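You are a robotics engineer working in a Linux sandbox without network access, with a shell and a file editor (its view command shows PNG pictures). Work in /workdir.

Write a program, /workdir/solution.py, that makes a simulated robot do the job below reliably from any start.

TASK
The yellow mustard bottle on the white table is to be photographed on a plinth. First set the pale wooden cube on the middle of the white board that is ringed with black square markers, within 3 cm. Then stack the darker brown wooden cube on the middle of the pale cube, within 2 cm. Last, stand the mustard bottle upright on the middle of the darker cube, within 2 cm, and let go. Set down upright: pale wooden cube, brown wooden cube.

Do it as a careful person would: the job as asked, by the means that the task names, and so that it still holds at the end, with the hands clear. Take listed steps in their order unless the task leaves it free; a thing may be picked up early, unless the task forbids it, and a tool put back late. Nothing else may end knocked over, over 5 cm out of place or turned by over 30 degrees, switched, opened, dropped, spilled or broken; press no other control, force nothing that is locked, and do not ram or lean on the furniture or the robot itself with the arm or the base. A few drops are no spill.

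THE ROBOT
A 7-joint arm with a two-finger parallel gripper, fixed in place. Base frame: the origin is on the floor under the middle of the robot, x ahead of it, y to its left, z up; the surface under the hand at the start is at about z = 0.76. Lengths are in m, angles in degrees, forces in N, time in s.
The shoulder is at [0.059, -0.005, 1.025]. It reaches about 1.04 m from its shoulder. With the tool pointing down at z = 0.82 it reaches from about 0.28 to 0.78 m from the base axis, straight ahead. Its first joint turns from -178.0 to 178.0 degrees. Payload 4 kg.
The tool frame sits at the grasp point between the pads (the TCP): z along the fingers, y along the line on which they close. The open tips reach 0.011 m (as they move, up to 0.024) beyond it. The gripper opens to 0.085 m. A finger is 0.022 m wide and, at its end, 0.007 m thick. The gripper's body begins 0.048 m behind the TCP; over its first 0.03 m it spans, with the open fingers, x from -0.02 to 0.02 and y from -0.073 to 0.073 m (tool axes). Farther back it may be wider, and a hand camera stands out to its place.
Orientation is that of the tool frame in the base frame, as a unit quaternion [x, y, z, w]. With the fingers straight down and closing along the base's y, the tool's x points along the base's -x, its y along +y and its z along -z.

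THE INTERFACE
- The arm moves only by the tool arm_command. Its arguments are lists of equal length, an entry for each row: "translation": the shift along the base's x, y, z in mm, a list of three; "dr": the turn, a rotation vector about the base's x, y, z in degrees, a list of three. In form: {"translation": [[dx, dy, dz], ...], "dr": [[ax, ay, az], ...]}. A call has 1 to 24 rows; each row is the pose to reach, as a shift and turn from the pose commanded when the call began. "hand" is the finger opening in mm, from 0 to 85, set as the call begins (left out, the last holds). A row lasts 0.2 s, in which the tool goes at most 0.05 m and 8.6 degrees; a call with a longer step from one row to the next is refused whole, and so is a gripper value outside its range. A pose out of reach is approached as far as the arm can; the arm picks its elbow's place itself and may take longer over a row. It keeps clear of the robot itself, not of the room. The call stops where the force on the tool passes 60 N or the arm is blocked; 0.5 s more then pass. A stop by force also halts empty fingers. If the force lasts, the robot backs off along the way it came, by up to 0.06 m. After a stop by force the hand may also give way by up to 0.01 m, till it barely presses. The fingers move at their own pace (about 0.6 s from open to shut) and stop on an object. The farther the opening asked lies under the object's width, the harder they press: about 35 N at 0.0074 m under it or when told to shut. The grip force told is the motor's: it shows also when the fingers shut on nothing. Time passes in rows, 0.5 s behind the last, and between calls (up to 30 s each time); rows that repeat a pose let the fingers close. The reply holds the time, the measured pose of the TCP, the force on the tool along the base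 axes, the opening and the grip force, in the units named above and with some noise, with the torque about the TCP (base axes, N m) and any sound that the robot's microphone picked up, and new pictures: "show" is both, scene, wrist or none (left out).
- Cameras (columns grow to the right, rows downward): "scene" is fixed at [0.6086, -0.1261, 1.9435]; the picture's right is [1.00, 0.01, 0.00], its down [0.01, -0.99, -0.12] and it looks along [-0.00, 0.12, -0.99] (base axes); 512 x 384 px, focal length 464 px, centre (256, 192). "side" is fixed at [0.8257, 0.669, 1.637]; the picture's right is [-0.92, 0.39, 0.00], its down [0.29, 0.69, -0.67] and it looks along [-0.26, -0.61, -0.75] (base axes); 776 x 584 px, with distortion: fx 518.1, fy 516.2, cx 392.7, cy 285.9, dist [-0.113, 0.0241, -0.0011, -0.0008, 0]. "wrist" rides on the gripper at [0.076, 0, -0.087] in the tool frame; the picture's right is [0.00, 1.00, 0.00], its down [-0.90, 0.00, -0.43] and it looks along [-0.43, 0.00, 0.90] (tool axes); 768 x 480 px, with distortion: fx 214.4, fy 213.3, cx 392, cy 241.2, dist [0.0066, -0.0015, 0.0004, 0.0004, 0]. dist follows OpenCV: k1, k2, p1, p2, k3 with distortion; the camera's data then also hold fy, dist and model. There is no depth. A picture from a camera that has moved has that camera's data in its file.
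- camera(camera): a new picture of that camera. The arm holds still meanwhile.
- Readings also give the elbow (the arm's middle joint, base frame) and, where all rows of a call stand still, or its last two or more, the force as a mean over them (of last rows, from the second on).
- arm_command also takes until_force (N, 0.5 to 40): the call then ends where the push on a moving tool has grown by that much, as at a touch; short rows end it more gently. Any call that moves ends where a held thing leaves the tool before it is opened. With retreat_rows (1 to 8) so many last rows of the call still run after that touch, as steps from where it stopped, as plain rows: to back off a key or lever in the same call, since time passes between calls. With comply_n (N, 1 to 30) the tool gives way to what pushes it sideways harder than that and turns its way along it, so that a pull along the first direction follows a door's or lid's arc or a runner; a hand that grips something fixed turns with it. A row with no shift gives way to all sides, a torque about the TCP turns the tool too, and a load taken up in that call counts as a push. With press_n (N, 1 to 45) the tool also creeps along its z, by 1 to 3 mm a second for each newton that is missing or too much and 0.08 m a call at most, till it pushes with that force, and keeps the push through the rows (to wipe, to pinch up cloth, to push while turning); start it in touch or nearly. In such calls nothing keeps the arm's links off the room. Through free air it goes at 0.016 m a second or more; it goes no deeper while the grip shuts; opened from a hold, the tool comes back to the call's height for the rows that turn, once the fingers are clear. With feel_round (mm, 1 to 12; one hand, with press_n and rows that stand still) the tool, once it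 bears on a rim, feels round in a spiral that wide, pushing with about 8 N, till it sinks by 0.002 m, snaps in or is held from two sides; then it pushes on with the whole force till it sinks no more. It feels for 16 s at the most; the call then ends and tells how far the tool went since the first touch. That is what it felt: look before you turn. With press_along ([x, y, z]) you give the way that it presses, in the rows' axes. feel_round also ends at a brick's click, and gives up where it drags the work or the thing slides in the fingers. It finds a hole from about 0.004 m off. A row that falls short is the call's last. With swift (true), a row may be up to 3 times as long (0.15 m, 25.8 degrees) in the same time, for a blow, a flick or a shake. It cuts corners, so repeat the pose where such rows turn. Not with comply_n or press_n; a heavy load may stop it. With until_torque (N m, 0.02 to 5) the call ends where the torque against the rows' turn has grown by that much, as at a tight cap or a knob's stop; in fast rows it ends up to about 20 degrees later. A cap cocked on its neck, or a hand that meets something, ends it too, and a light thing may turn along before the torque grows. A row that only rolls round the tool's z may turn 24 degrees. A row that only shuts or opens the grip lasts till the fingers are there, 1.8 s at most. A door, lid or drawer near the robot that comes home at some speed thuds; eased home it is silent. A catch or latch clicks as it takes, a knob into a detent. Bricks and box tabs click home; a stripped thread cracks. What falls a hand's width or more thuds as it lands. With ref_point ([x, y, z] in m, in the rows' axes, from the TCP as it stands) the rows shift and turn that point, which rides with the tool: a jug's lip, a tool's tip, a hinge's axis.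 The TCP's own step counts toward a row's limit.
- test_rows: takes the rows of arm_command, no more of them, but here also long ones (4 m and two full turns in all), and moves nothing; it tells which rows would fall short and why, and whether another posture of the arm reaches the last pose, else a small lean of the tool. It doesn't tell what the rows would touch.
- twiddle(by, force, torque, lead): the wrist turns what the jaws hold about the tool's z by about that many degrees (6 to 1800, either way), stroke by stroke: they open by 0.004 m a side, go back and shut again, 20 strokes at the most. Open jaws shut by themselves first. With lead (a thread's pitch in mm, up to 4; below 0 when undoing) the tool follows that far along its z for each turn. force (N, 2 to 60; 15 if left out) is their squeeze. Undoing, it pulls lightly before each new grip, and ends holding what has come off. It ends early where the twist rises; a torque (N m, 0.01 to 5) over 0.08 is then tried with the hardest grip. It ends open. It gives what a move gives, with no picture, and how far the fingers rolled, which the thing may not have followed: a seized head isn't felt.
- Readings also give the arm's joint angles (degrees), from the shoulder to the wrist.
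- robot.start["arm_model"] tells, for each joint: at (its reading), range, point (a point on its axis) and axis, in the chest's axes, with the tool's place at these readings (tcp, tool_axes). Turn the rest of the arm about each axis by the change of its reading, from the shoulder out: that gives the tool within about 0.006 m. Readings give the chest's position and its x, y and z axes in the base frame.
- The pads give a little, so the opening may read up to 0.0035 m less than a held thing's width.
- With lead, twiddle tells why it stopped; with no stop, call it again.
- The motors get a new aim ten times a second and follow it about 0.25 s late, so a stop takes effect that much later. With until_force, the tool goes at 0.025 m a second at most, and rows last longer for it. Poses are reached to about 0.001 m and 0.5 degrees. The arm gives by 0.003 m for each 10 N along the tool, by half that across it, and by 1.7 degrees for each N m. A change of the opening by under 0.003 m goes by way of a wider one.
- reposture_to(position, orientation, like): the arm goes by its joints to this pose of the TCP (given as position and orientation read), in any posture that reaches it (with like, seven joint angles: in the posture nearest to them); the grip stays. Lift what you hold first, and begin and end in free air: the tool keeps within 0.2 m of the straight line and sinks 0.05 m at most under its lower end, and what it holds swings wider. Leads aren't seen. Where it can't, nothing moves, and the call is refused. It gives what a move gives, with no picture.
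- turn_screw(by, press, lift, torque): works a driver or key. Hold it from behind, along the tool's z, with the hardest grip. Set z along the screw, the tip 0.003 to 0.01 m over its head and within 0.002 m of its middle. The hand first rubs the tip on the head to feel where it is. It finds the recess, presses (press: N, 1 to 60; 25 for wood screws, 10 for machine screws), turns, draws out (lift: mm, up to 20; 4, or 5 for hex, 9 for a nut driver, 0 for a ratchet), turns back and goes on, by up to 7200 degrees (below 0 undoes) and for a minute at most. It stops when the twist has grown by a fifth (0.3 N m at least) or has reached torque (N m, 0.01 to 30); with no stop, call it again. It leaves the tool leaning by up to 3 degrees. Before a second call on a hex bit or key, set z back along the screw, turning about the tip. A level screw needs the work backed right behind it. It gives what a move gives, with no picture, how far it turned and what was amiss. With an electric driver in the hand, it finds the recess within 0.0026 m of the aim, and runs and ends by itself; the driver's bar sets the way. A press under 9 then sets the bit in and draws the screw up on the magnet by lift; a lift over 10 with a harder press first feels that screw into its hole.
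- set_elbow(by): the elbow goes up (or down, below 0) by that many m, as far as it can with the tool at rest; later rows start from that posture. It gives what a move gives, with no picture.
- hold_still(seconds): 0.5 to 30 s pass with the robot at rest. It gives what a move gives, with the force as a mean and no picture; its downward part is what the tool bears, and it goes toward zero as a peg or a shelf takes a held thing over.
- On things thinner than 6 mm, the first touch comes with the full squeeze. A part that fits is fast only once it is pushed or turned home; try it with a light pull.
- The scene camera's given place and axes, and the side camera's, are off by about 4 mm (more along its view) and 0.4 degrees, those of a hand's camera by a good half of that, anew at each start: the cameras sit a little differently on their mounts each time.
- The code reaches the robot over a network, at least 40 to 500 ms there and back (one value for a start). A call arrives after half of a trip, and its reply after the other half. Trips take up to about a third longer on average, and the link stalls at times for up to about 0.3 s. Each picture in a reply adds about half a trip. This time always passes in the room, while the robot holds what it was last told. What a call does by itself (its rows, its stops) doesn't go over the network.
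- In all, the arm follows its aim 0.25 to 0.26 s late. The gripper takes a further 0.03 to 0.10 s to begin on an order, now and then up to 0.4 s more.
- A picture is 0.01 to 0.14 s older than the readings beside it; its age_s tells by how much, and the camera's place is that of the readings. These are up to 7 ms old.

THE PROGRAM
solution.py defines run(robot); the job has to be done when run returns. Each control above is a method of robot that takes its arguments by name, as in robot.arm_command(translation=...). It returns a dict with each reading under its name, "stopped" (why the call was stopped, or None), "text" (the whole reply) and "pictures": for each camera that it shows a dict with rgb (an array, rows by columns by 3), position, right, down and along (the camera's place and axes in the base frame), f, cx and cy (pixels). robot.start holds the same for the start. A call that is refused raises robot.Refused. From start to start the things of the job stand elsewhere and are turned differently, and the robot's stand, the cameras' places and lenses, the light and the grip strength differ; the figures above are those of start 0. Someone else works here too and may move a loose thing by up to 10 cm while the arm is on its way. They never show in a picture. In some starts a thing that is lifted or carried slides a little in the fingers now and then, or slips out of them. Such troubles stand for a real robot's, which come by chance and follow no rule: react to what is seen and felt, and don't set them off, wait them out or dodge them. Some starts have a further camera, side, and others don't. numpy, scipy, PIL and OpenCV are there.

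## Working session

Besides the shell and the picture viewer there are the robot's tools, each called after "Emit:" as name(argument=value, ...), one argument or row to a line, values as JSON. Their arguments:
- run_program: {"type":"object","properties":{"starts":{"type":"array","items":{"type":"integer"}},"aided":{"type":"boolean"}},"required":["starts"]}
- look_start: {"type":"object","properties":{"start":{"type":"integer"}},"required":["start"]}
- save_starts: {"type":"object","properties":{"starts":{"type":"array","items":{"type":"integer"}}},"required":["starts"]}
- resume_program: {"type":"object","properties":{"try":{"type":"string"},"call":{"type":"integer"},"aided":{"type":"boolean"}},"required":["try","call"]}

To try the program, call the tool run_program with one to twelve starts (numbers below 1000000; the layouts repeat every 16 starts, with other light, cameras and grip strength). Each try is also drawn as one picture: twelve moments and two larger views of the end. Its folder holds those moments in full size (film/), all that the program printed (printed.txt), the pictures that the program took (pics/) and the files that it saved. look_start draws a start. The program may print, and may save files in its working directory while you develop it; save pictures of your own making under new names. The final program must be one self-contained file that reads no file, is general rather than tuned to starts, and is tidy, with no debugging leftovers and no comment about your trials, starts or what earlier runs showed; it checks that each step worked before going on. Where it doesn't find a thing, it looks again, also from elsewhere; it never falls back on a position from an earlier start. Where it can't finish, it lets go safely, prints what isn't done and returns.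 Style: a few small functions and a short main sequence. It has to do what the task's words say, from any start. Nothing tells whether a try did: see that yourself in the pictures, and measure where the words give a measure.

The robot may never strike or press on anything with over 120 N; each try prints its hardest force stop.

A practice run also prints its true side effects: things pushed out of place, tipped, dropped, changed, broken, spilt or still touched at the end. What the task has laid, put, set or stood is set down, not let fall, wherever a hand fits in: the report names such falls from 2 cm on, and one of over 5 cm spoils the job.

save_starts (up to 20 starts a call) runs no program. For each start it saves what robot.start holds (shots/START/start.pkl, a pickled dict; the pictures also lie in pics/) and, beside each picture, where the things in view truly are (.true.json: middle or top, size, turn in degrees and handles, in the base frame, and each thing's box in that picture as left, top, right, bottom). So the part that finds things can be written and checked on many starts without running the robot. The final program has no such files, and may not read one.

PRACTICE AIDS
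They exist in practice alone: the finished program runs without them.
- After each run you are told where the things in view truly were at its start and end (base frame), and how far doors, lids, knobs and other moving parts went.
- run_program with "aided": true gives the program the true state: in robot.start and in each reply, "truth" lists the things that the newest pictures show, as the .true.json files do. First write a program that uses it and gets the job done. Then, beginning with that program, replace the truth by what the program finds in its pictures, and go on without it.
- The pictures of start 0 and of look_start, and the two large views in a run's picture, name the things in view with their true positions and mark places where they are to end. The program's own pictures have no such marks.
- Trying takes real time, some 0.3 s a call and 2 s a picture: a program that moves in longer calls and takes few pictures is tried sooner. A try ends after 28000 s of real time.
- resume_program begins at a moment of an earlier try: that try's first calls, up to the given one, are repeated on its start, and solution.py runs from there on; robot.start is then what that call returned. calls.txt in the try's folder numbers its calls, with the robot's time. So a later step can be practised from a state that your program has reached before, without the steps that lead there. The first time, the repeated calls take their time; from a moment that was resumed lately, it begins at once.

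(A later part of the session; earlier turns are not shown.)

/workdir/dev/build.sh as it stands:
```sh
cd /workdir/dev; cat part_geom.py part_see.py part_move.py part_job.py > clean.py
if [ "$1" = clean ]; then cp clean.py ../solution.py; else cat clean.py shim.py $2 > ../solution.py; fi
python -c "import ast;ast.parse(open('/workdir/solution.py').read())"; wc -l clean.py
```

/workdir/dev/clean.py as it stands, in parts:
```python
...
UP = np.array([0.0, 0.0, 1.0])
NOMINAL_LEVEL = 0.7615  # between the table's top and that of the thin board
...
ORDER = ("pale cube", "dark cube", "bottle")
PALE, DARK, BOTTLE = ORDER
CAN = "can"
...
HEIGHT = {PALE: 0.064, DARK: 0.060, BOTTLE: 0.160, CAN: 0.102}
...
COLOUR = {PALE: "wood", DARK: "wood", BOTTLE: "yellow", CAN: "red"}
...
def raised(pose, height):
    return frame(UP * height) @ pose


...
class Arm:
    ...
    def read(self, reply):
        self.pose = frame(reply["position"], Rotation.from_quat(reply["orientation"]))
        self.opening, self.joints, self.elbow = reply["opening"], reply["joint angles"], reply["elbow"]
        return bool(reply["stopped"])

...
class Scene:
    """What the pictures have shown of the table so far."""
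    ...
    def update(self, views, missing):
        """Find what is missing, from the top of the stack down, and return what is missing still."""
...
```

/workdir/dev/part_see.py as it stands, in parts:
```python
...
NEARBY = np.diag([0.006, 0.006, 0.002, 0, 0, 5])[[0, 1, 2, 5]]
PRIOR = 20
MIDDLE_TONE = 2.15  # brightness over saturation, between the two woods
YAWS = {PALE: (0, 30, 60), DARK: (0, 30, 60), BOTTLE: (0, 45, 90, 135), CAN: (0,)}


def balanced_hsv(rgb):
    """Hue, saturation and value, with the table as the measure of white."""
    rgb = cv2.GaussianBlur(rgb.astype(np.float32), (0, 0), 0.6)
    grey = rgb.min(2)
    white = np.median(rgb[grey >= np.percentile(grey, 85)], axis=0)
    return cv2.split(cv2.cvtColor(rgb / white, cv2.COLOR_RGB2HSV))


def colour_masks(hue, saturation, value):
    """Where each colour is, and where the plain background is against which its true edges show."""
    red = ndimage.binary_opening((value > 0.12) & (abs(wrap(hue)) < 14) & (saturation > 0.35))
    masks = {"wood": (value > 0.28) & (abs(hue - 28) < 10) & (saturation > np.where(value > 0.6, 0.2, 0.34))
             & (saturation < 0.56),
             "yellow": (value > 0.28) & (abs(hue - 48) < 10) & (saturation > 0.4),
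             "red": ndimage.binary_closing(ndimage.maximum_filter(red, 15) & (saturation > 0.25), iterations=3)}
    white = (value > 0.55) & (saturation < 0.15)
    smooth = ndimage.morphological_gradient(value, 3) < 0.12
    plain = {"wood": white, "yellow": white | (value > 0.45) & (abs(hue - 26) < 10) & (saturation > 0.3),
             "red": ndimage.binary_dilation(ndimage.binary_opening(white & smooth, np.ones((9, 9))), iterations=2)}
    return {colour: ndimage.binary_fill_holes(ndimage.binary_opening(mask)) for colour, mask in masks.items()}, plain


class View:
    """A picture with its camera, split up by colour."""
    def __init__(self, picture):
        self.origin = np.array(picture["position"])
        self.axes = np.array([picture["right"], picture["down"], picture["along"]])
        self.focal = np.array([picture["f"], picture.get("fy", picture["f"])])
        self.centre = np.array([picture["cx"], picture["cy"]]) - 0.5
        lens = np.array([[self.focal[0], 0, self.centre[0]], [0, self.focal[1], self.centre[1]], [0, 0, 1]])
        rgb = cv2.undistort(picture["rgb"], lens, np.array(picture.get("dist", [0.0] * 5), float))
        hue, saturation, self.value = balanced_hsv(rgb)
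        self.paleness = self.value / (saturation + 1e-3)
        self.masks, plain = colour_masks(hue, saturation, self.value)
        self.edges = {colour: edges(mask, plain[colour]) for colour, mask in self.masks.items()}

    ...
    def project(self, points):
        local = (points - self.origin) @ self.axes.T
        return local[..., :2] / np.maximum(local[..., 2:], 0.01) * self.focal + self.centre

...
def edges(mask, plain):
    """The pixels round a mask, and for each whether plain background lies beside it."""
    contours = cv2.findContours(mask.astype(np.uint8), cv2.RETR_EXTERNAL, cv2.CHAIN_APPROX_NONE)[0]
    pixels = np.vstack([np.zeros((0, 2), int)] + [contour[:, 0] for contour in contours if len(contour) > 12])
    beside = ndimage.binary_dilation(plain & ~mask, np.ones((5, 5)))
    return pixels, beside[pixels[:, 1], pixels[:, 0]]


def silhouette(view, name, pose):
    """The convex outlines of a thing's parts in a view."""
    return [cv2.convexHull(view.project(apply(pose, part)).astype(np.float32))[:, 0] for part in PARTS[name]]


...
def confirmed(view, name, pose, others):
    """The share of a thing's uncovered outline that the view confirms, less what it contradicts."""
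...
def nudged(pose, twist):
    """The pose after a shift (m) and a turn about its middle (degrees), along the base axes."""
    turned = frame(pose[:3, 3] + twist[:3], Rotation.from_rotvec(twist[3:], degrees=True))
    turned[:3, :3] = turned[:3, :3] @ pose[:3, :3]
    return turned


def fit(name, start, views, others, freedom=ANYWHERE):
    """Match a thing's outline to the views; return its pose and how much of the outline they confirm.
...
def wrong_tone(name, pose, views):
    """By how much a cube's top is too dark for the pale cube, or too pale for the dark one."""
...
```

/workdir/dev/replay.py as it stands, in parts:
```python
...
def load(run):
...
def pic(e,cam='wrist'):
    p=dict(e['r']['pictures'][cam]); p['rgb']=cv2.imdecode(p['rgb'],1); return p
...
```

View /workdir/pics/m.png

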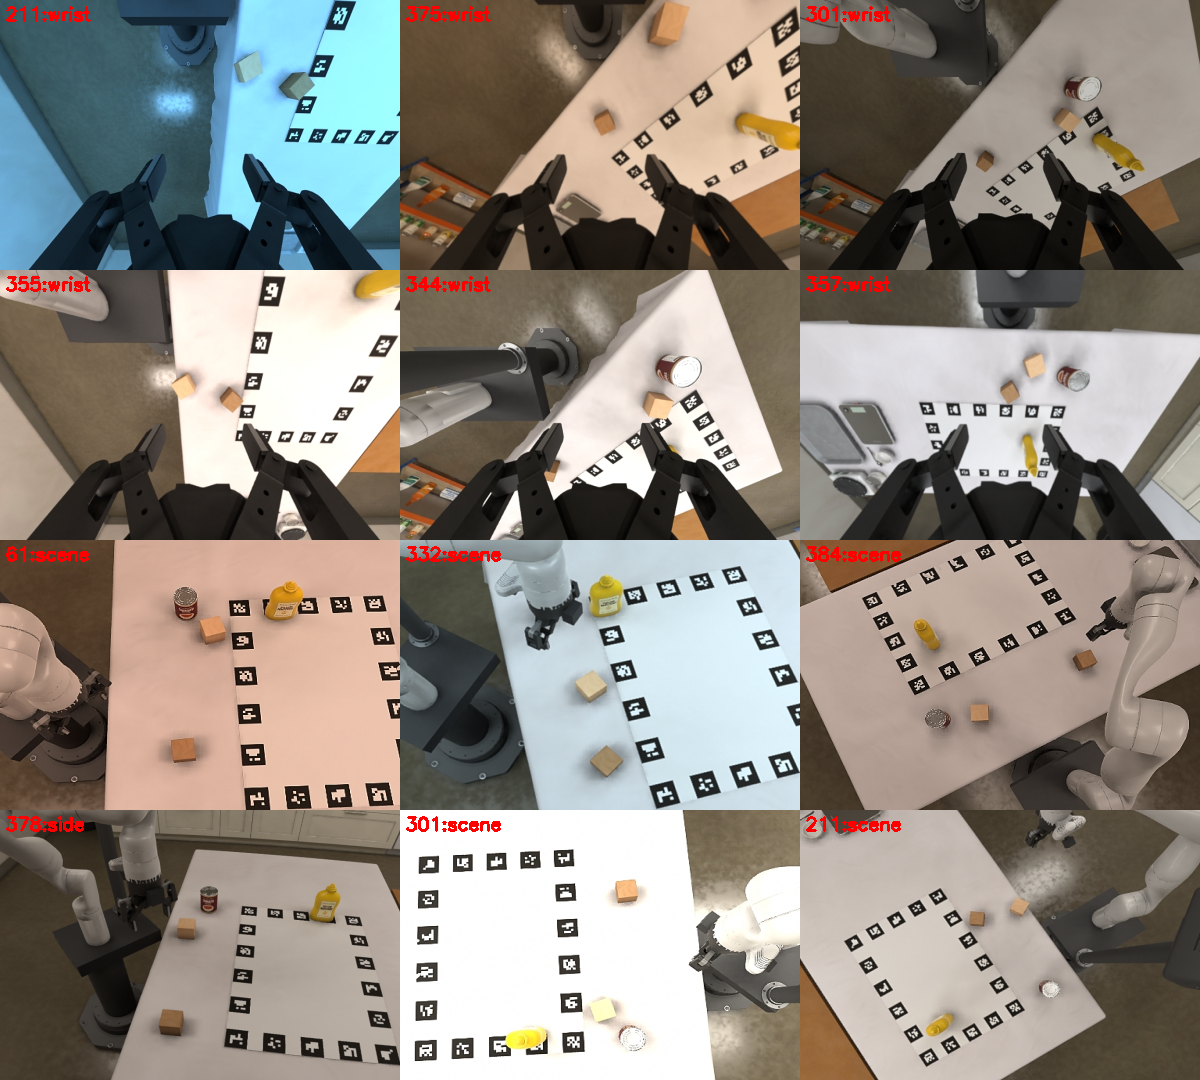

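```bash
cd /workdir; cat > dev/t_ref.py <<'E'
import glob,cv2,numpy as np,re
from scipy import ndimage
np.set_printoptions(suppress=True,precision=2,linewidth=150)
def lin(x): x=x/255.; return np.where(x<.04045,x/12.92,((x+.055)/1.055)**2.4)
A=[];B=[];tags=[]
for d in sorted(glob.glob('runs/00[7-9]_*')+glob.glob('runs/01*')):
    for k,f in enumerate(sorted(glob.glob(d+'/pics/*_wrist.png'))[1::2][:14]):
        rgb=cv2.GaussianBlur(cv2.imread(f)[:,:,::-1].astype(np.float32),(0,0),.6); g=rgb.min(2)
        w=np.median(rgb[g>=np.percentile(g,85)],axis=0)
        if w.max()>250: continue
        palm=rgb[420:470,340:440].reshape(-1,3).mean(0)
        bright=g>.5*w.min(); holes=ndimage.binary_fill_holes(bright)&~bright
        dark=ndimage.binary_erosion(holes&(rgb.max(2)<.35*w.max()),iterations=1)
        m=np.median(rgb[dark],axis=0) if dark.sum()>200 else np.full(3,np.nan)
        A.append(np.log(lin(w)/lin(palm))); B.append(np.log(lin(w)/lin(m))); tags.append(k)
tags=np.array(tags)
for name,X in(('palm',np.array(A)),('marker',np.array(B))):
  for sel,t in ((tags==0,'first'),(tags>=0,'all')):
    Y=np.c_[X[:,1],X[:,0]-X[:,1],X[:,2]-X[:,1]][sel]/2.3
    print(name,t,len(Y),np.isnan(Y[:,0]).sum()); print(np.nanpercentile(Y,[0,2,10,50,90,98,100],axis=0).T)
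E
python dev/t_ref.py
```

```text
palm first 32 0
[[ 1.22  1.24  1.27  1.33  1.41  1.49  1.55]
 [-0.02 -0.02 -0.01 -0.01 -0.   -0.   -0.  ]
 [ 0.01  0.01  0.01  0.02  0.02  0.02  0.02]]
palm all 498 0
[[ 1.    1.05  1.25  1.44  1.67  1.76  1.8 ]
 [-0.04 -0.03 -0.02 -0.01 -0.    0.    0.01]
 [ 0.    0.01  0.01  0.02  0.04  0.05  0.05]]
marker first 32 0
[[ 1.63  1.63  1.66  1.71  1.72  1.74  1.74]
 [-0.08 -0.08 -0.07 -0.05 -0.04 -0.04 -0.03]
 [ 0.04  0.04  0.05  0.05  0.06  0.07  0.07]]
marker all 498 23
[[ 1.51  1.57  1.61  1.7   1.78  1.83  1.9 ]
 [-0.66 -0.12 -0.07 -0.05 -0.03 -0.03 -0.02]
 [-0.03  0.03  0.04  0.05  0.07  0.07  0.08]]
```

```bash
cd /workdir; nproc; cat > dev/t_ref2.py <<'E'
import glob,cv2,numpy as np,re
from scipy import ndimage
np.set_printoptions(suppress=True,precision=2,linewidth=150)
def parts(f):
    rgb=cv2.GaussianBlur(cv2.imread(f)[:,:,::-1].astype(np.float32),(0,0),.6)+14; g=rgb.min(2); m=rgb.max(2)
    return np.median(rgb[g>=np.percentile(g,85)],axis=0),rgb[m<=np.percentile(m,12)].mean(0),rgb
for cam,files in (('wrist',[f for d in sorted(glob.glob('runs/00[7-9]_*')+glob.glob('runs/01*')) for f in sorted(glob.glob(d+'/pics/*_wrist.png'))[1::3][:9]]),('scene',glob.glob('shots/*/pics/000_scene.png')),('side',glob.glob('shots/*/pics/000_side.png'))):
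    X=np.array([np.log(w/b) for w,b,_ in map(parts,files) if w.max()<264])
    print(cam,len(X)); print(np.percentile(np.c_[X[:,1],X[:,0]-X[:,1],X[:,2]-X[:,1]],[0,2,10,50,90,98,100],axis=0).T)
for f in ['shots/301/pics/000_scene.png','shots/300/pics/000_scene.png','shots/302/pics/000_scene.png','shots/355/pics/000_wrist.png','shots/211/pics/000_wrist.png','runs/011_start211/pics/004_wrist.png']:
    w,b,rgb=parts(f); g=rgb.min(2); bright=g>.6*w.min(); holes=ndimage.binary_fill_holes(bright)&~bright
    dark=ndimage.binary_erosion(holes&(rgb.max(2)<.4*w.max()))
    print(f,w,b,np.median(rgb[dark],axis=0),np.median(rgb[dark],axis=0)*np.exp([1.65,1.7,1.75]))
E
python dev/t_ref2.py
```

```text
2
wrist 324
[[ 1.47  1.5   1.55  1.66  1.73  1.76  1.84]
 [-0.05 -0.04 -0.03 -0.02 -0.01 -0.    0.  ]
 [ 0.01  0.01  0.02  0.02  0.04  0.05  0.05]]
scene 104
[[ 1.08  1.09  1.15  1.22  1.34  1.48  1.53]
 [-0.07 -0.07 -0.06 -0.04 -0.02 -0.01 -0.01]
 [ 0.01  0.01  0.02  0.08  0.12  0.14  0.15]]
side 103
[[ 1.2   1.22  1.26  1.41  1.55  1.62  1.65]
 [-0.06 -0.05 -0.04 -0.02 -0.01 -0.01  0.  ]
 [ 0.01  0.01  0.02  0.05  0.09  0.1   0.12]]
shots/301/pics/000_scene.png [268.89 268.89 268.89] [98.63 93.11 84.31] [69.15 64.74 59.07] [360.06 354.39 339.92]
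shots/300/pics/000_scene.png [268.81 268.78 268.75] [87.03 80.33 72.9 ] [55.4  50.75 47.39] [288.45 277.78 272.72]
shots/302/pics/000_scene.png [247.81 236.95 223.53] [86.13 77.29 63.52] [51.35 46.56 40.96] [267.4  254.89 235.71]
shots/355/pics/000_wrist.png [268.83 268.78 264.86] [46.89 42.81 39.45] [63.31 55.44 50.07] [329.66 303.48 288.14]
shots/211/pics/000_wrist.png [169.29 264.31 268.83] [26.16 39.93 49.66] [34.79 55.33 70.04] [181.17 302.88 403.05]
runs/011_start211/pics/004_wrist.png [179.02 268.83 268.83] [35.44 55.79 70.59] [33.09 52.61 66.38] [172.28 288.   381.99]
```

```bash
cd /workdir/dev; cp part_see.py part_see.v1; python - <<'E'
s=open('part_see.py').read()
a=s.index('def balanced_hsv'); b=s.index('def colour_masks')
s=s[:a]+'''def balanced(rgb):
    """The picture with the table as the measure of white, which the black parts tell where it is overexposed."""
    light = cv2.GaussianBlur(rgb.astype(np.float32), (0, 0), 0.6) + TOE
    least, most = light.min(2), light.max(2)
    table = np.median(light[least >= np.percentile(least, 85)], axis=0)
    black = light[most <= np.percentile(most, 12)].mean(0)
    burnt = table > FULL + TOE
    white = np.where(burnt, black * max(*(table / black), 5 * burnt.all()), table)
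    return ((rgb + TOE) / white * 1.06 - 0.06).clip(0).astype(np.float32)


def true_colours(rgb):
    """The balanced picture, with overexposed channels raised to what suits the other ones."""
    colours, burnt = balanced(rgb), rgb > FULL
    colours[..., ::2] = np.where(burnt[..., ::2], colours.max(2, keepdims=True), colours[..., ::2])
    red, green, blue = cv2.split(colours)
    green = np.maximum(green, burnt[..., 1] * (red + blue) / 2)
    red = np.maximum(red, burnt[..., 0] * np.minimum(2 * green - blue, 1.25 * green))
    return cv2.GaussianBlur(cv2.merge([red, green, blue]), (0, 0), 0.6)


'''+s[b:]
s=s.replace('''        rgb = cv2.undistort(picture["rgb"], lens, np.array(picture.get("dist", [0.0] * 5), float))
        hue, saturation, self.value = balanced_hsv(rgb)
''','''        rgb = cv2.undistort(true_colours(picture["rgb"]), lens, np.array(picture.get("dist", [0.0] * 5), float))
        hue, saturation, self.value = cv2.split(cv2.cvtColor(rgb, cv2.COLOR_RGB2HSV))
''')
s=s.replace('''PRIOR = 20
''','''PRIOR = 20
TOE, FULL = 14.0, 250  # a camera's gains scale its values plus TOE; above FULL they are overexposed
''')
open('part_see.py','w').write(s)
E
sh build.sh clean
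cat > t_gain.py <<'E'
import sys,os
os.environ['OMP_NUM_THREADS']=os.environ['OPENBLAS_NUM_THREADS']='1'
exec(open('/workdir/dev/replay.py').read()); exec(open(sys.argv[1]).read()); cv2.setNumThreads(1)
import multiprocessing,glob,collections
WH={'asis':None,'blue':(175,290,380),'warm':(330,270,215),'over1.15':(315,305,295),'over1.35':(370,360,345),'dark':(130,125,120),'green':(235,290,235),'warmover':(390,320,260)}
def gained(p,target,rng):
    if target is None: return p
    x=p['rgb'].astype(float)+14; g=x.min(2); w=np.median(x[g>=np.percentile(g,85)],axis=0)
    return dict(p,rgb=(x*np.array(target)/w-14+rng.normal(0,.7,x.shape)).round().clip(0,255).astype(np.uint8))
def job(a):
    run,key=a; L=load(run); rng=np.random.default_rng(0); out=[]; first=None; ns=0; nh=0
    sc=Scene.__new__(Scene); sc.level,sc.board,sc.things,sc.set_down=NOMINAL_LEVEL,None,{},set()
    for i,e in enumerate(L):
        if e['m']!='camera': continue
        tr=e['truth']; z=e['pose'][2,3]
        if e['opening']>.08 and z>1.115:
            v=View(gained(pic(e),WH[key],rng))
            if first is None: first=v; continue
            if ns==0: sc.things={}
            else: sc.things={n:nudged(T,rng.normal(0,1,6)*[.002,.002,0,0,0,2]) for n,T in tr.items()}
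            miss=sc.update([first,v],{'board',*ORDER}); first=None; ns+=1
            for n in (*ORDER,CAN):
                if n in tr: out.append(('survey',n,np.nan if n in miss or n not in sc.things else np.linalg.norm((sc.things[n]-tr[n])[:3,3]),0,run,i))
            out.append(('survey','board',np.nan if 'board' in miss else 0,0,run,i))
            continue
        nh+=1
        if nh%2: continue
        n=min((n for n in ORDER if n in tr),key=lambda n:np.linalg.norm((tr[n]-e['pose'])[:3,3])); ot={k:T for k,T in tr.items() if k!=n}
        if np.linalg.norm((tr[n]-e['pose'])[:3,3])>.2 or e['opening']<.03: continue
        v=View(gained(pic(e),WH[key],rng))
        if e['opening']>.08:
            T,s=fit(n,nudged(tr[n],rng.normal(0,1,6)*[.003,.003,0,0,0,3]),[v],ot); s-=2*wrong_tone(n,T,[v])
            out.append(('near',n,np.linalg.norm((T-tr[n])[:3,3]) if s>.25 else np.nan,s,run,i))
        else:
            ac=e['pose'][:3,1]; fr=block_diag([.004*ac,.004*np.cross(ac,UP),.02*UP],[(3 if n==BOTTLE else 1)*ac,UP])
            T,s=fit(n,raised(tr[n],.006),[v],ot,fr); out.append(('held',n,np.linalg.norm((T-tr[n])[:3,3]) if s>.04 else np.nan,s,run,i))
    return key,out
runs=sys.argv[3].split(',') if len(sys.argv)>3 else ['008_start33','008_start35','008_start38','008_start40','008_start44','008_start45']
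keys=sys.argv[2].split(',') if len(sys.argv)>2 and sys.argv[2]!='all' else list(WH)
res=collections.defaultdict(list)
with multiprocessing.get_context('fork').Pool(2) as P:
    for k,o in P.imap(job,[(r,k) for k in keys for r in runs]): res[k]+=o
pickle.dump(dict(res),open('/tmp/gain.pkl','wb'))
for k,o in res.items():
    print(k)
    for kind in('survey','near','held'):
        t=''
        for n in(*ORDER,CAN,'board'):
            a=np.array([x[2:4] for x in o if x[:2]==(kind,n)])
            if len(a): t+=f" | {n[:4]} {np.isnan(a[:,0]).sum()}/{len(a)} {np.nanmax(np.r_[0,a[:,0]])*1000:.0f}mm"+(f" s{a[:,1].min():.2f}/{np.median(a[:,1]):.2f}" if kind!='survey' else '')
        print('  ',kind,t)
E
cd ..; time python dev/t_gain.py dev/clean.py all
```

```text
850 clean.py
Still running in the background as job /tmp/bash_jobs.1000/41bba9c5f36c (pid 5280).
```

```bash
cat /tmp/bash_jobs.1000/41bba9c5f36c/stdout /tmp/bash_jobs.1000/41bba9c5f36c/stderr
```

```text
850 clean.py
asis
   survey  | pale 0/31 5mm | dark 0/31 6mm | bott 0/31 4mm | can 0/30 9mm | boar 0/31 0mm
   near  | pale 0/13 3mm s0.68/0.91 | dark 0/13 5mm s0.67/0.83 | bott 0/11 4mm s0.34/0.47
   held  | pale 2/19 8mm s0.01/0.46 | dark 0/17 5mm s0.41/0.56 | bott 0/19 7mm s0.20/0.40
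blue
   survey  | pale 11/31 5mm | dark 0/31 7mm | bott 0/31 5mm | can 0/30 9mm | boar 0/31 0mm
   near  | pale 1/13 3mm s-1.99/0.83 | dark 0/13 4mm s0.65/0.80 | bott 0/11 5mm s0.47/0.61
   held  | pale 2/19 6mm s0.00/0.45 | dark 0/17 5mm s0.37/0.49 | bott 0/19 7mm s0.19/0.39
warm
   survey  | pale 0/31 5mm | dark 0/31 6mm | bott 0/31 6mm | can 0/30 9mm | boar 0/31 0mm
   near  | pale 0/13 3mm s0.65/0.87 | dark 0/13 4mm s0.56/0.77 | bott 0/11 5mm s0.27/0.49
   held  | pale 0/19 6mm s0.19/0.44 | dark 0/17 5mm s0.34/0.51 | bott 0/19 7mm s0.33/0.42
over1.15
   survey  | pale 0/31 5mm | dark 0/31 6mm | bott 0/31 7mm | can 0/30 9mm | boar 0/31 0mm
   near  | pale 0/13 3mm s0.67/0.89 | dark 0/13 4mm s0.69/0.82 | bott 1/11 3mm s0.22/0.48
   held  | pale 0/19 6mm s0.23/0.47 | dark 0/17 5mm s0.34/0.53 | bott 0/19 7mm s0.19/0.37
over1.35
   survey  | pale 16/31 5mm | dark 0/31 6mm | bott 0/31 5mm | can 0/30 9mm | boar 0/31 0mm
   near  | pale 0/13 3mm s0.34/0.69 | dark 0/13 4mm s0.70/0.83 | bott 5/11 3mm s0.10/0.29
   held  | pale 1/19 6mm s0.03/0.31 | dark 0/17 5mm s0.35/0.54 | bott 1/19 6mm s0.01/0.24
dark
   survey  | pale 0/31 5mm | dark 0/31 6mm | bott 0/31 4mm | can 0/30 9mm | boar 0/31 0mm
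   near  | pale 0/13 3mm s0.69/0.90 | dark 0/13 5mm s0.71/0.85 | bott 0/11 4mm s0.34/0.47
   held  | pale 0/19 8mm s0.23/0.55 | dark 0/17 5mm s0.42/0.59 | bott 0/19 7mm s0.15/0.41
green
   survey  | pale 0/31 5mm | dark 0/31 6mm | bott 0/31 7mm | can 0/30 8mm | boar 0/31 0mm
   near  | pale 0/13 3mm s0.69/0.91 | dark 0/13 5mm s0.70/0.84 | bott 0/11 3mm s0.48/0.66
   held  | pale 0/19 7mm s0.29/0.55 | dark 0/17 5mm s0.42/0.57 | bott 0/19 6mm s0.11/0.40
warmover
   survey  | pale 0/31 6mm | dark 0/31 7mm | bott 0/31 6mm | can 0/30 9mm | boar 0/31 0mm
   near  | pale 0/13 3mm s0.67/0.88 | dark 0/13 4mm s0.58/0.77 | bott 1/11 4mm s0.21/0.47
   held  | pale 0/19 6mm s0.19/0.44 | dark 0/17 5mm s0.34/0.50 | bott 0/19 6mm s0.09/0.33

real	13m58.906s
user	25m51.577s
sys	0m18.208s
```

```bash
cd /workdir; cat > dev/t_gshow.py <<'E'
import sys
exec(open('/workdir/dev/replay.py').read())
src=open('/workdir/dev/t_gain.py').read(); exec(src[src.index('WH='):src.index('def job')])
res=pickle.load(open('/tmp/gain.pkl','rb')); ims=[]
cases=[]
for k,o in res.items():
    seen=set()
    for kind,n,err,s,run,i in o:
        if np.isnan(err) and (kind,n) not in seen: seen.add((kind,n)); cases.append((k,kind,n,run,i))
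if len(sys.argv)>1: cases=eval(sys.argv[1])
for k,kind,n,run,i in cases[:9]:
    e=load(run)[i]; p=gained(pic(e),WH[k],np.random.default_rng(0)); v=View(p); tc=true_colours(p['rgb']); T=e['truth'][n]
    u=v.project(T[:3,3]).astype(int); r=110 if kind!='survey' else 50
    hsv=cv2.cvtColor(tc,cv2.COLOR_RGB2HSV); w=v.project(raised(T,HEIGHT[n]/2)[:3,3]).astype(int).clip(2,[765,477])
    print(k,kind,n,run,i,p['rgb'][w[1],w[0]],hsv[w[1]-2:w[1]+3,w[0]-2:w[0]+3].mean((0,1)).round(2))
    a=p['rgb'][:,:,::-1]; b=(tc[:,:,::-1]*220).clip(0,255).astype(np.uint8)
    for q,o in zip(*v.edges[COLOUR[n]]): b[q[1],q[0]]=(0,200,0) if o else (0,0,255)
    cr=lambda im:cv2.resize(cv2.getRectSubPix(np.ascontiguousarray(im),(2*r,2*r),(float(u[0]),float(u[1]))),(240,240))
    im=np.hstack([cr(a),cr(b)]); cv2.putText(im,f'{k} {kind}',(3,14),0,.5,(0,0,255),1); ims.append(im)
while len(ims)%3: ims.append(ims[0]*0)
cv2.imwrite('pics/m.png',np.vstack([np.hstack(ims[i:i+3]) for i in range(0,len(ims),3)]))
E
python dev/t_gshow.py
```

```text
asis held pale cube 008_start33 25 [201 157 114] [39.59  0.33  0.73]
blue survey pale cube 008_start33 5 [166 238 251] [164.83   0.2    1.03]
blue held pale cube 008_start40 25 [133 186 193] [37.71  0.29  0.82]
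blue near pale cube 008_start44 9 [138 196 200] [37.92  0.3   0.86]
over1.15 near bottle 008_start44 94 [255 207  41] [45.69  0.84  0.76]
over1.35 survey pale cube 008_start33 5 [255 255 227] [30.    0.1   0.82]
over1.35 near bottle 008_start33 71 [255 243  56] [45.39  0.82  0.73]
over1.35 held bottle 008_start38 92 [255 205  31] [46.44  0.89  0.66]
over1.35 held pale cube 008_start45 18 [255 255 207] [30.    0.23  0.98]
```

View /workdir/pics/m.png

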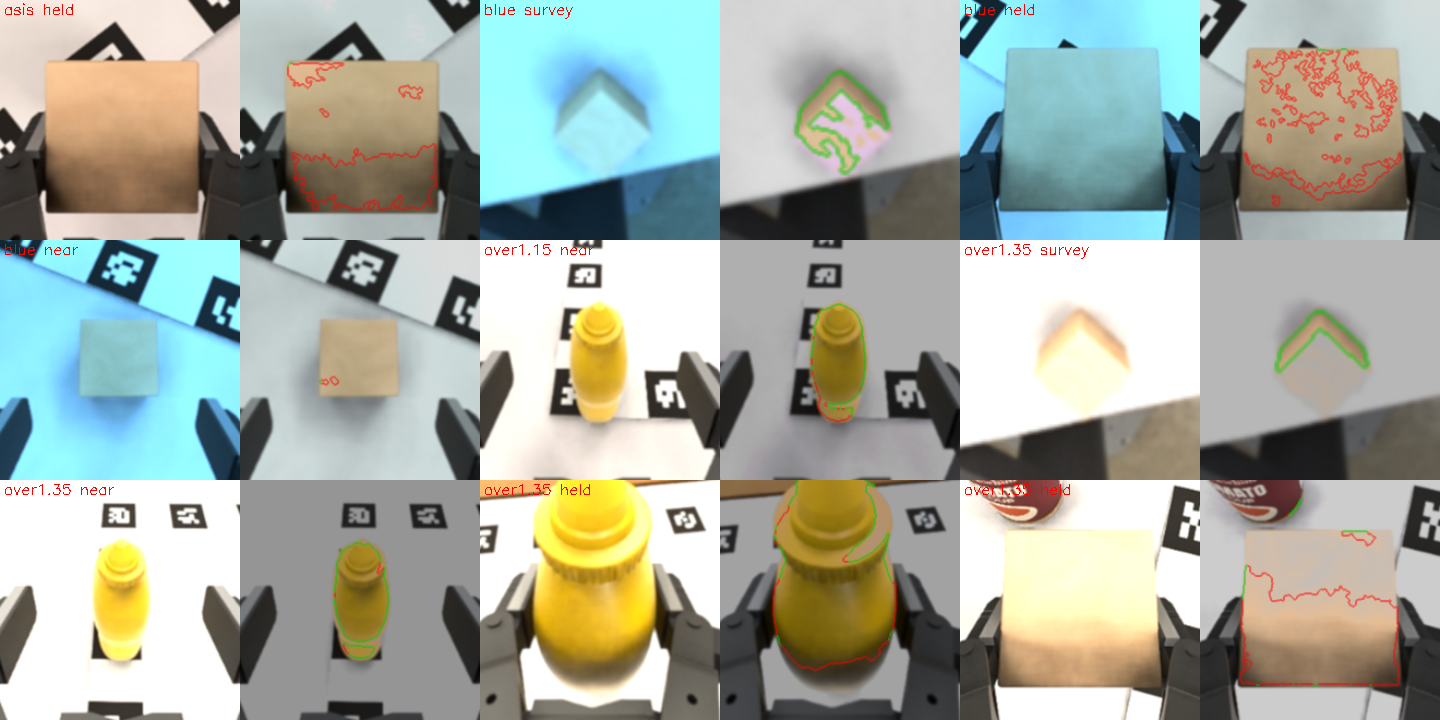

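```bash
cd /workdir/dev; python - <<'E'
s=open('part_see.py').read()
a=s.index('def balanced(rgb)'); b=s.index('def colour_masks')
s=s[:a]+'''def balanced(rgb):
    """The picture with the table as the measure of white; the black hand stands in where the table is overexposed."""
    light = cv2.GaussianBlur(rgb.astype(np.float32), (0, 0), 0.6) + TOE
    least, most = light.min(2), light.max(2)
    table = np.median(light[least >= np.percentile(least, 85)], axis=0)
    hand = light[most <= np.percentile(most, 12)].mean(0) * WHITE_OVER_BLACK
    burnt = table > FULL + TOE
    white = np.where(burnt, hand * max(*(table / hand), burnt.all()), table)
    return ((rgb + TOE) / white * 1.06 - 0.06).clip(0).astype(np.float32)


def true_colours(rgb):
    """The balanced picture, with overexposed channels filled in from the bright colour that suits the others best."""
    colours, spoilt = balanced(rgb), (rgb > FULL).any(2)
    seen, sound = colours[spoilt], rgb[spoilt] <= FULL
    scales = ((seen * sound).sum(1) + 1e-6) / (BRIGHT_COLOURS @ sound.T + 1e-6)
    models = np.minimum(scales, 1.1)[..., None] * BRIGHT_COLOURS[:, None]
    errors = np.maximum(seen - models, (models - seen) * sound).sum(2)
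    errors[0] -= 0.05
    colours[spoilt] = np.maximum(seen, models[errors.argmin(0), np.arange(len(seen))] * ~sound)
    return cv2.GaussianBlur(colours, (0, 0), 0.6)


'''+s[b:]
s=s.replace('''above FULL they are overexposed
''','''above FULL they are overexposed
WHITE_OVER_BLACK = (4.9, 5.0, 5.15)
BRIGHT_COLOURS = np.array([(1, 1, 1), (1, 0.83, 0.67), (1, 0.84, 0.15)])  # table, pale wood, bottle
''')
s=s.replace('''    masks = {"wood": (value > 0.28) & (abs(hue - 28) < 10) & (saturation > np.where(value > 0.6, 0.2, 0.34))
             & (saturation < 0.56),
''','''    deep = (value > 0.28) & (abs(hue - 28) < 10) & (abs(saturation - 0.45) < 0.11)
    light = (value > 0.6) & (abs(hue - 29) < 13) & (abs(saturation - 0.3) < 0.1)
    masks = {"wood": deep | light,
''')
open('part_see.py','w').write(s)
E
sh build.sh clean; cd ..; time python dev/t_gain.py dev/clean.py asis,blue,warm,over1.15,over1.35 008_start33,008_start44,008_start45,008_start40
```

```text
855 clean.py
asis
   survey  | pale 0/18 5mm | dark 0/18 6mm | bott 0/18 4mm | can 0/17 9mm | boar 0/18 0mm
   near  | pale 0/6 3mm s0.68/0.90 | dark 0/10 5mm s0.69/0.82 | bott 0/4 4mm s0.44/0.51
   held  | pale 0/12 8mm s0.06/0.56 | dark 0/12 5mm s0.46/0.57 | bott 0/11 7mm s0.36/0.45
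blue
   survey  | pale 0/18 5mm | dark 0/18 6mm | bott 0/18 4mm | can 0/17 9mm | boar 0/18 0mm
   near  | pale 0/6 4mm s0.66/0.77 | dark 0/10 5mm s0.70/0.85 | bott 0/4 4mm s0.65/0.66
   held  | pale 0/12 6mm s0.25/0.51 | dark 0/12 5mm s0.47/0.60 | bott 0/11 7mm s0.37/0.44
warm
   survey  | pale 1/18 5mm | dark 1/18 6mm | bott 10/18 8mm | can 0/17 9mm | boar 0/18 0mm
   near  | pale 0/6 3mm s0.74/0.89 | dark 0/10 5mm s0.70/0.85 | bott 2/4 1mm s-0.06/0.26
   held  | pale 1/12 6mm s-0.04/0.55 | dark 0/12 5mm s0.46/0.57 | bott 0/11 7mm s0.29/0.38
over1.15
   survey  | pale 2/18 5mm | dark 2/18 6mm | bott 9/18 10mm | can 0/17 8mm | boar 0/18 0mm
   near  | pale 0/6 3mm s0.81/0.90 | dark 0/10 5mm s0.75/0.88 | bott 0/4 5mm s0.30/0.46
   held  | pale 1/12 6mm s-0.04/0.59 | dark 0/12 5mm s0.52/0.63 | bott 0/11 7mm s0.28/0.40
over1.35
   survey  | pale 0/18 6mm | dark 0/18 6mm | bott 0/18 6mm | can 1/17 8mm | boar 0/18 0mm
   near  | pale 1/6 3mm s0.06/0.86 | dark 0/10 5mm s0.79/0.89 | bott 3/4 1mm s0.07/0.10
   held  | pale 1/12 6mm s-0.05/0.61 | dark 0/12 5mm s0.54/0.64 | bott 2/11 6mm s-0.35/0.35
real	4m50.056s
user	8m56.416s
sys	0m11.436s
```

```bash
cd /workdir; python dev/t_gshow.py
```

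```text
warm survey bottle 008_start33 5 [255 237 187] [241.2    0.     0.93]
warm near bottle 008_start33 71 [255 179  29] [45.95  0.82  0.84]
warm survey pale cube 008_start44 119 [180 109  59] [28.34  0.48  0.57]
warm survey dark cube 008_start44 119 [183 110  60] [28.14  0.49  0.57]
warm held pale cube 008_start40 21 [255 180 108] [33.95  0.35  0.83]
over1.15 survey bottle 008_start33 5 [255 255 255] [0. 0. 1.]
over1.15 survey pale cube 008_start44 119 [171 125  85] [28.78  0.49  0.58]
over1.15 survey dark cube 008_start44 119 [174 127  87] [28.67  0.49  0.58]
over1.15 held pale cube 008_start40 21 [255 205 153] [31.64  0.37  0.87]
```

View /workdir/pics/m.png

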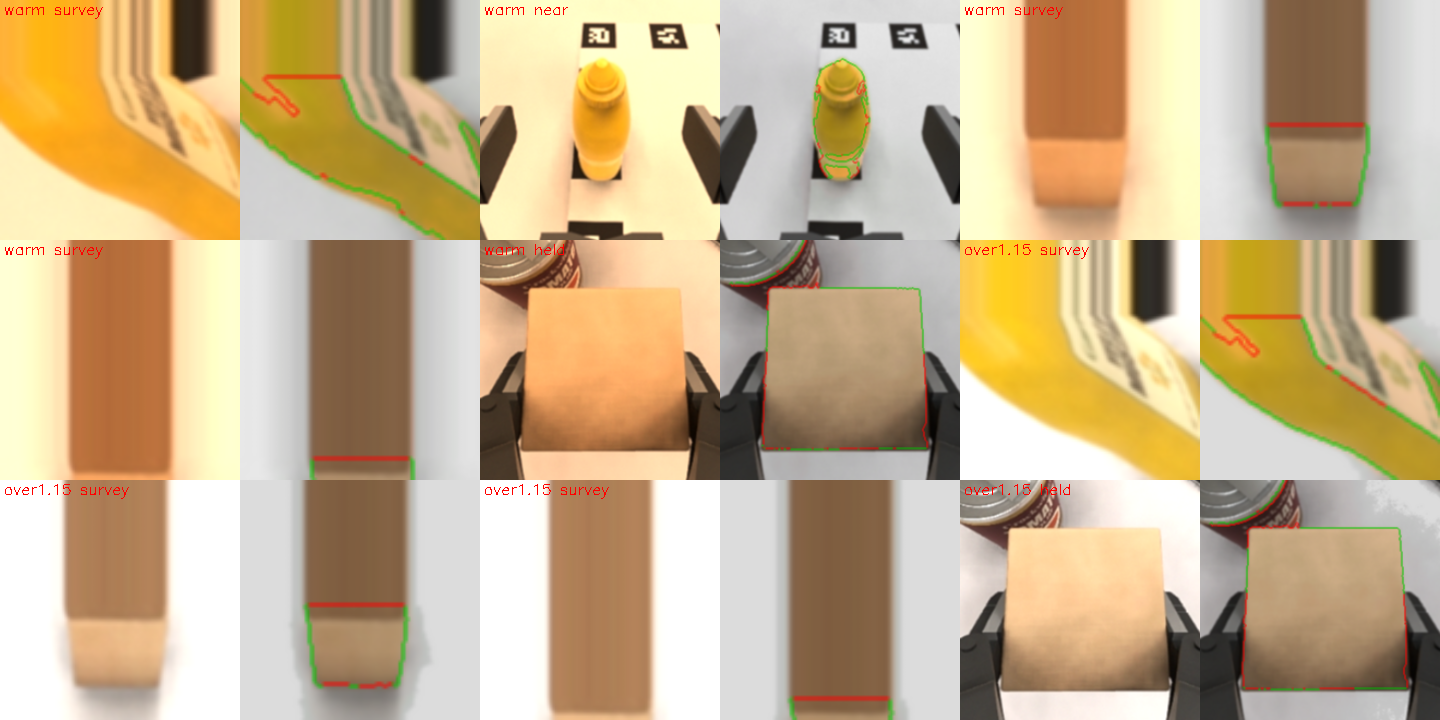

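```bash
cd /workdir; cat > dev/t_gshow2.py <<'E'
import sys
exec(open('/workdir/dev/replay.py').read())
src=open('/workdir/dev/t_gain.py').read(); exec(src[src.index('WH='):src.index('def job')])
ims=[]
for k,n,run,i,r in eval(sys.argv[1]):
    L=load(run)
    if i<0: i=[j for j in range(-i) if L[j]['m']=='camera'][-1]
    e=L[i]; p=gained(pic(e),WH[k],np.random.default_rng(0)); v=View(p); tc=true_colours(p['rgb']); T=e['truth'][n]
    u=v.project(T[:3,3]).astype(int); ot={m:t for m,t in e['truth'].items() if m!=n}
    F,s=fit(n,T,[v],ot); 
    ref=true_colours(gained(pic(e),(200,200,200),np.random.default_rng(0))['rgb']); ok=(p['rgb'].max(2)<245)&(ref.min(2)>.3)
    print(k,n,run,i,'truth score %.2f fit %.2f'%(confirmed(v,n,T,ot),s),((F-T)[:3,3]*1000).round(),'gain error',np.median(tc[ok]/ref[ok],axis=0).round(3))
    b=(tc[:,:,::-1]*220).clip(0,255).astype(np.uint8)
    for q,o in zip(*v.edges[COLOUR[n]]): b[q[1],q[0]]=(0,200,0) if o else (0,0,255)
    cv2.polylines(b,[o.round().astype(np.int32) for o in silhouette(v,n,F)],True,(255,0,0),1)
    im=cv2.resize(cv2.getRectSubPix(b,(2*r,2*r),(float(u[0]),float(u[1]))),(400,400),interpolation=cv2.INTER_NEAREST); cv2.putText(im,f'{k}',(3,14),0,.5,(0,0,255),1); ims.append(im)
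while len(ims)%3: ims.append(ims[0]*0)
cv2.imwrite('pics/m.png',np.vstack([np.hstack(ims[i:i+3]) for i in range(0,len(ims),3)]))
E
python dev/t_gshow2.py "[('warm',BOTTLE,'008_start33',-5,70),('over1.15',BOTTLE,'008_start33',-5,70),('asis',BOTTLE,'008_start33',-5,70),('warm',PALE,'008_start40',21,150),('over1.35',BOTTLE,'008_start33',71,110),('asis',BOTTLE,'008_start33',71,110)]"
```

```text
warm bottle 008_start33 3 truth score 0.08 fit 0.14 [-1.  2.  0.] gain error [1.006 1.004 1.   ]
over1.15 bottle 008_start33 3 truth score 0.19 fit 0.23 [-1.  2.  0.] gain error [0.981 0.979 0.971]
asis bottle 008_start33 3 truth score 0.63 fit 0.65 [-1.  2.  0.] gain error [1. 1. 1.]
warm pale cube 008_start40 21 truth score -0.51 fit 0.33 [ 1. -0.  6.] gain error [1.006 1.004 1.   ]
over1.35 bottle 008_start33 71 truth score 0.13 fit 0.09 [-0. -1. -1.] gain error [0.849 0.842 0.848]
asis bottle 008_start33 71 truth score 0.46 fit 0.46 [-0. -1.  0.] gain error [1. 1. 1.]
```

View /workdir/pics/m.png

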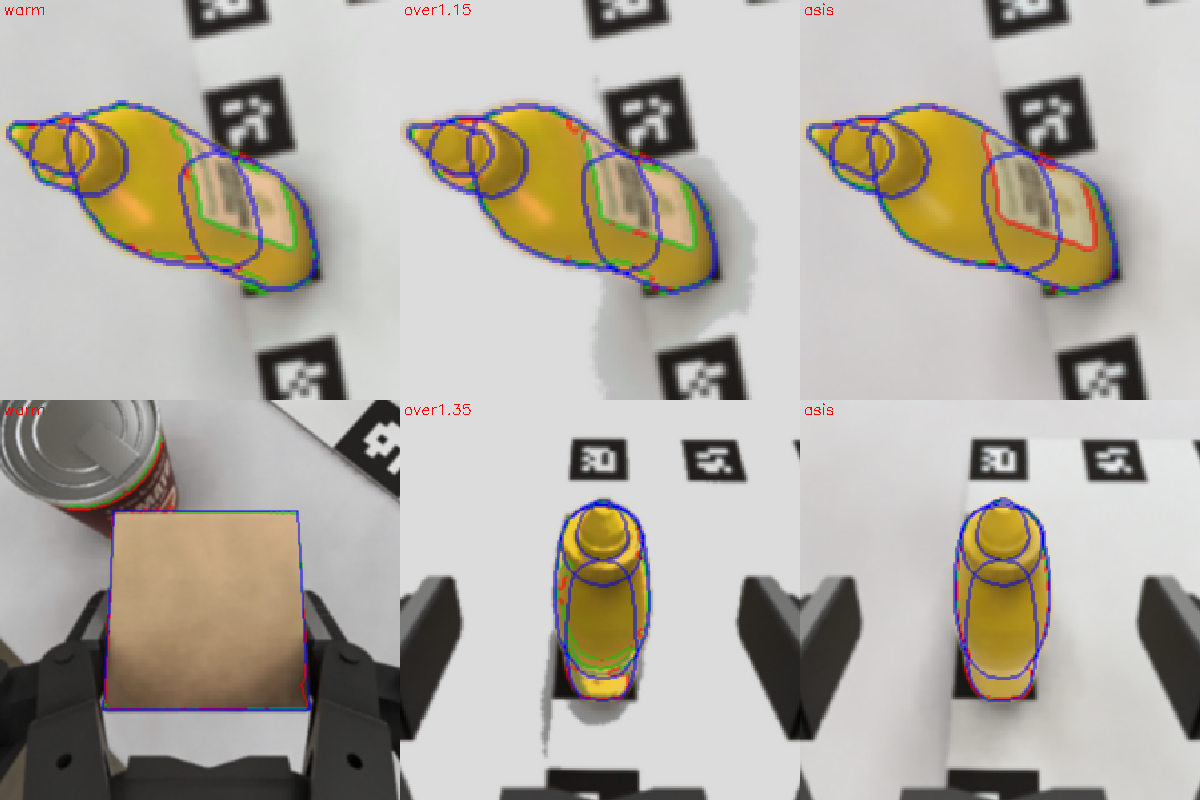

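```bash
cd /workdir/dev; python - <<'E'
def sub(f,a,b):
    s=open(f).read(); assert s.count(a)==1,(f,a); open(f,'w').write(s.replace(a,b))
sub('part_see.py','''BRIGHT_COLOURS = np.array([(1, 1, 1), (1, 0.83, 0.67), (1, 0.84, 0.15)])  # table, pale wood, bottle''','''BRIGHT_COLOURS = np.array([(1, 1, 1), (1, 0.84, 0.69), (1, 0.88, 0.48), (1, 0.84, 0.2)])  # table, wood, two yellows''')
sub('part_see.py','(abs(hue - 29) < 13)','(abs(hue - 31) < 11)')
sub('part_see.py','(abs(hue - 26) < 10) & (saturation > 0.3),','(abs(hue - 26) < 10) & (saturation > 0.4),')
E
sh build.sh clean; cd ..; time python dev/t_gain.py dev/clean.py asis,blue,warm,over1.15,over1.35 008_start33,008_start44,008_start45,008_start40
```

```text
855 clean.py
asis
   survey  | pale 0/18 5mm | dark 0/18 6mm | bott 0/18 4mm | can 0/17 9mm | boar 0/18 0mm
   near  | pale 0/6 3mm s0.68/0.90 | dark 0/10 5mm s0.69/0.82 | bott 0/4 4mm s0.44/0.50
   held  | pale 0/12 7mm s0.19/0.57 | dark 0/12 5mm s0.46/0.57 | bott 0/11 7mm s0.36/0.45
blue
   survey  | pale 0/18 5mm | dark 0/18 6mm | bott 0/18 4mm | can 0/17 9mm | boar 0/18 0mm
   near  | pale 0/6 4mm s0.66/0.77 | dark 0/10 5mm s0.70/0.85 | bott 0/4 4mm s0.65/0.66
   held  | pale 1/12 5mm s-0.18/0.51 | dark 0/12 5mm s0.47/0.60 | bott 0/11 7mm s0.37/0.45
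warm
   survey  | pale 0/18 5mm | dark 0/18 6mm | bott 0/18 5mm | can 0/17 9mm | boar 0/18 0mm
   near  | pale 0/6 3mm s0.74/0.89 | dark 0/10 5mm s0.70/0.85 | bott 0/4 4mm s0.48/0.54
   held  | pale 1/12 6mm s-0.06/0.56 | dark 0/12 5mm s0.46/0.57 | bott 0/11 7mm s0.38/0.45
over1.15
   survey  | pale 0/18 5mm | dark 0/18 6mm | bott 0/18 4mm | can 0/17 8mm | boar 0/18 0mm
   near  | pale 0/6 3mm s0.81/0.90 | dark 0/10 5mm s0.75/0.88 | bott 0/4 4mm s0.32/0.47
   held  | pale 1/12 6mm s-0.05/0.59 | dark 0/12 5mm s0.52/0.63 | bott 0/11 7mm s0.38/0.45
over1.35
   survey  | pale 0/18 7mm | dark 0/18 6mm | bott 0/18 4mm | can 1/17 8mm | boar 0/18 0mm
   near  | pale 0/6 3mm s0.56/0.84 | dark 0/10 5mm s0.79/0.88 | bott 0/4 5mm s0.63/0.68
   held  | pale 1/12 6mm s-0.04/0.59 | dark 0/12 5mm s0.54/0.64 | bott 2/11 7mm s-0.27/0.47
real	3m43.796s
user	6m52.355s
sys	0m13.715s
```

```bash
cd /workdir; python - <<'E'
import pickle,numpy as np
res=pickle.load(open('/tmp/gain.pkl','rb'))
for k,o in res.items(): print(k,[(x[0],x[1],round(x[3],2),x[4],x[5]) for x in o if np.isnan(x[2]) or x[0]=='held' and x[3]<.25])
c=[(k,x[1],x[4],x[5],170) for k,o in res.items() for x in o if np.isnan(x[2]) and x[0]=='held']
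open('/tmp/cases','w').write(repr(c[:1]+c[-3:]))
E
python dev/t_gshow2.py "$(cat /tmp/cases)"
```

```text
asis [('held', 'pale cube', np.float64(0.19), '008_start40', 21)]
blue [('held', 'pale cube', np.float64(-0.18), '008_start40', 21)]
warm [('held', 'pale cube', np.float64(-0.06), '008_start40', 21)]
over1.15 [('held', 'pale cube', np.float64(-0.05), '008_start40', 21)]
over1.35 [('survey', 'can', 0, '008_start33', 5), ('held', 'bottle', np.float64(-0.27), '008_start45', 81), ('held', 'bottle', np.float64(-0.26), '008_start45', 85), ('held', 'pale cube', np.float64(-0.04), '008_start40', 21)]
blue pale cube 008_start40 21 truth score -0.49 fit 0.26 [ 1. -0.  5.] gain error [1.    1.011 1.013]
over1.35 bottle 008_start45 81 truth score -0.40 fit 0.49 [-3. -2.  4.] gain error [0.884 0.899 0.917]
over1.35 bottle 008_start45 85 truth score -0.27 fit -0.26 [ 0. -1.  8.] gain error [0.881 0.89  0.914]
over1.35 pale cube 008_start40 21 truth score -0.54 fit 0.35 [ 2. -0.  6.] gain error [1.025 1.024 1.02 ]
```

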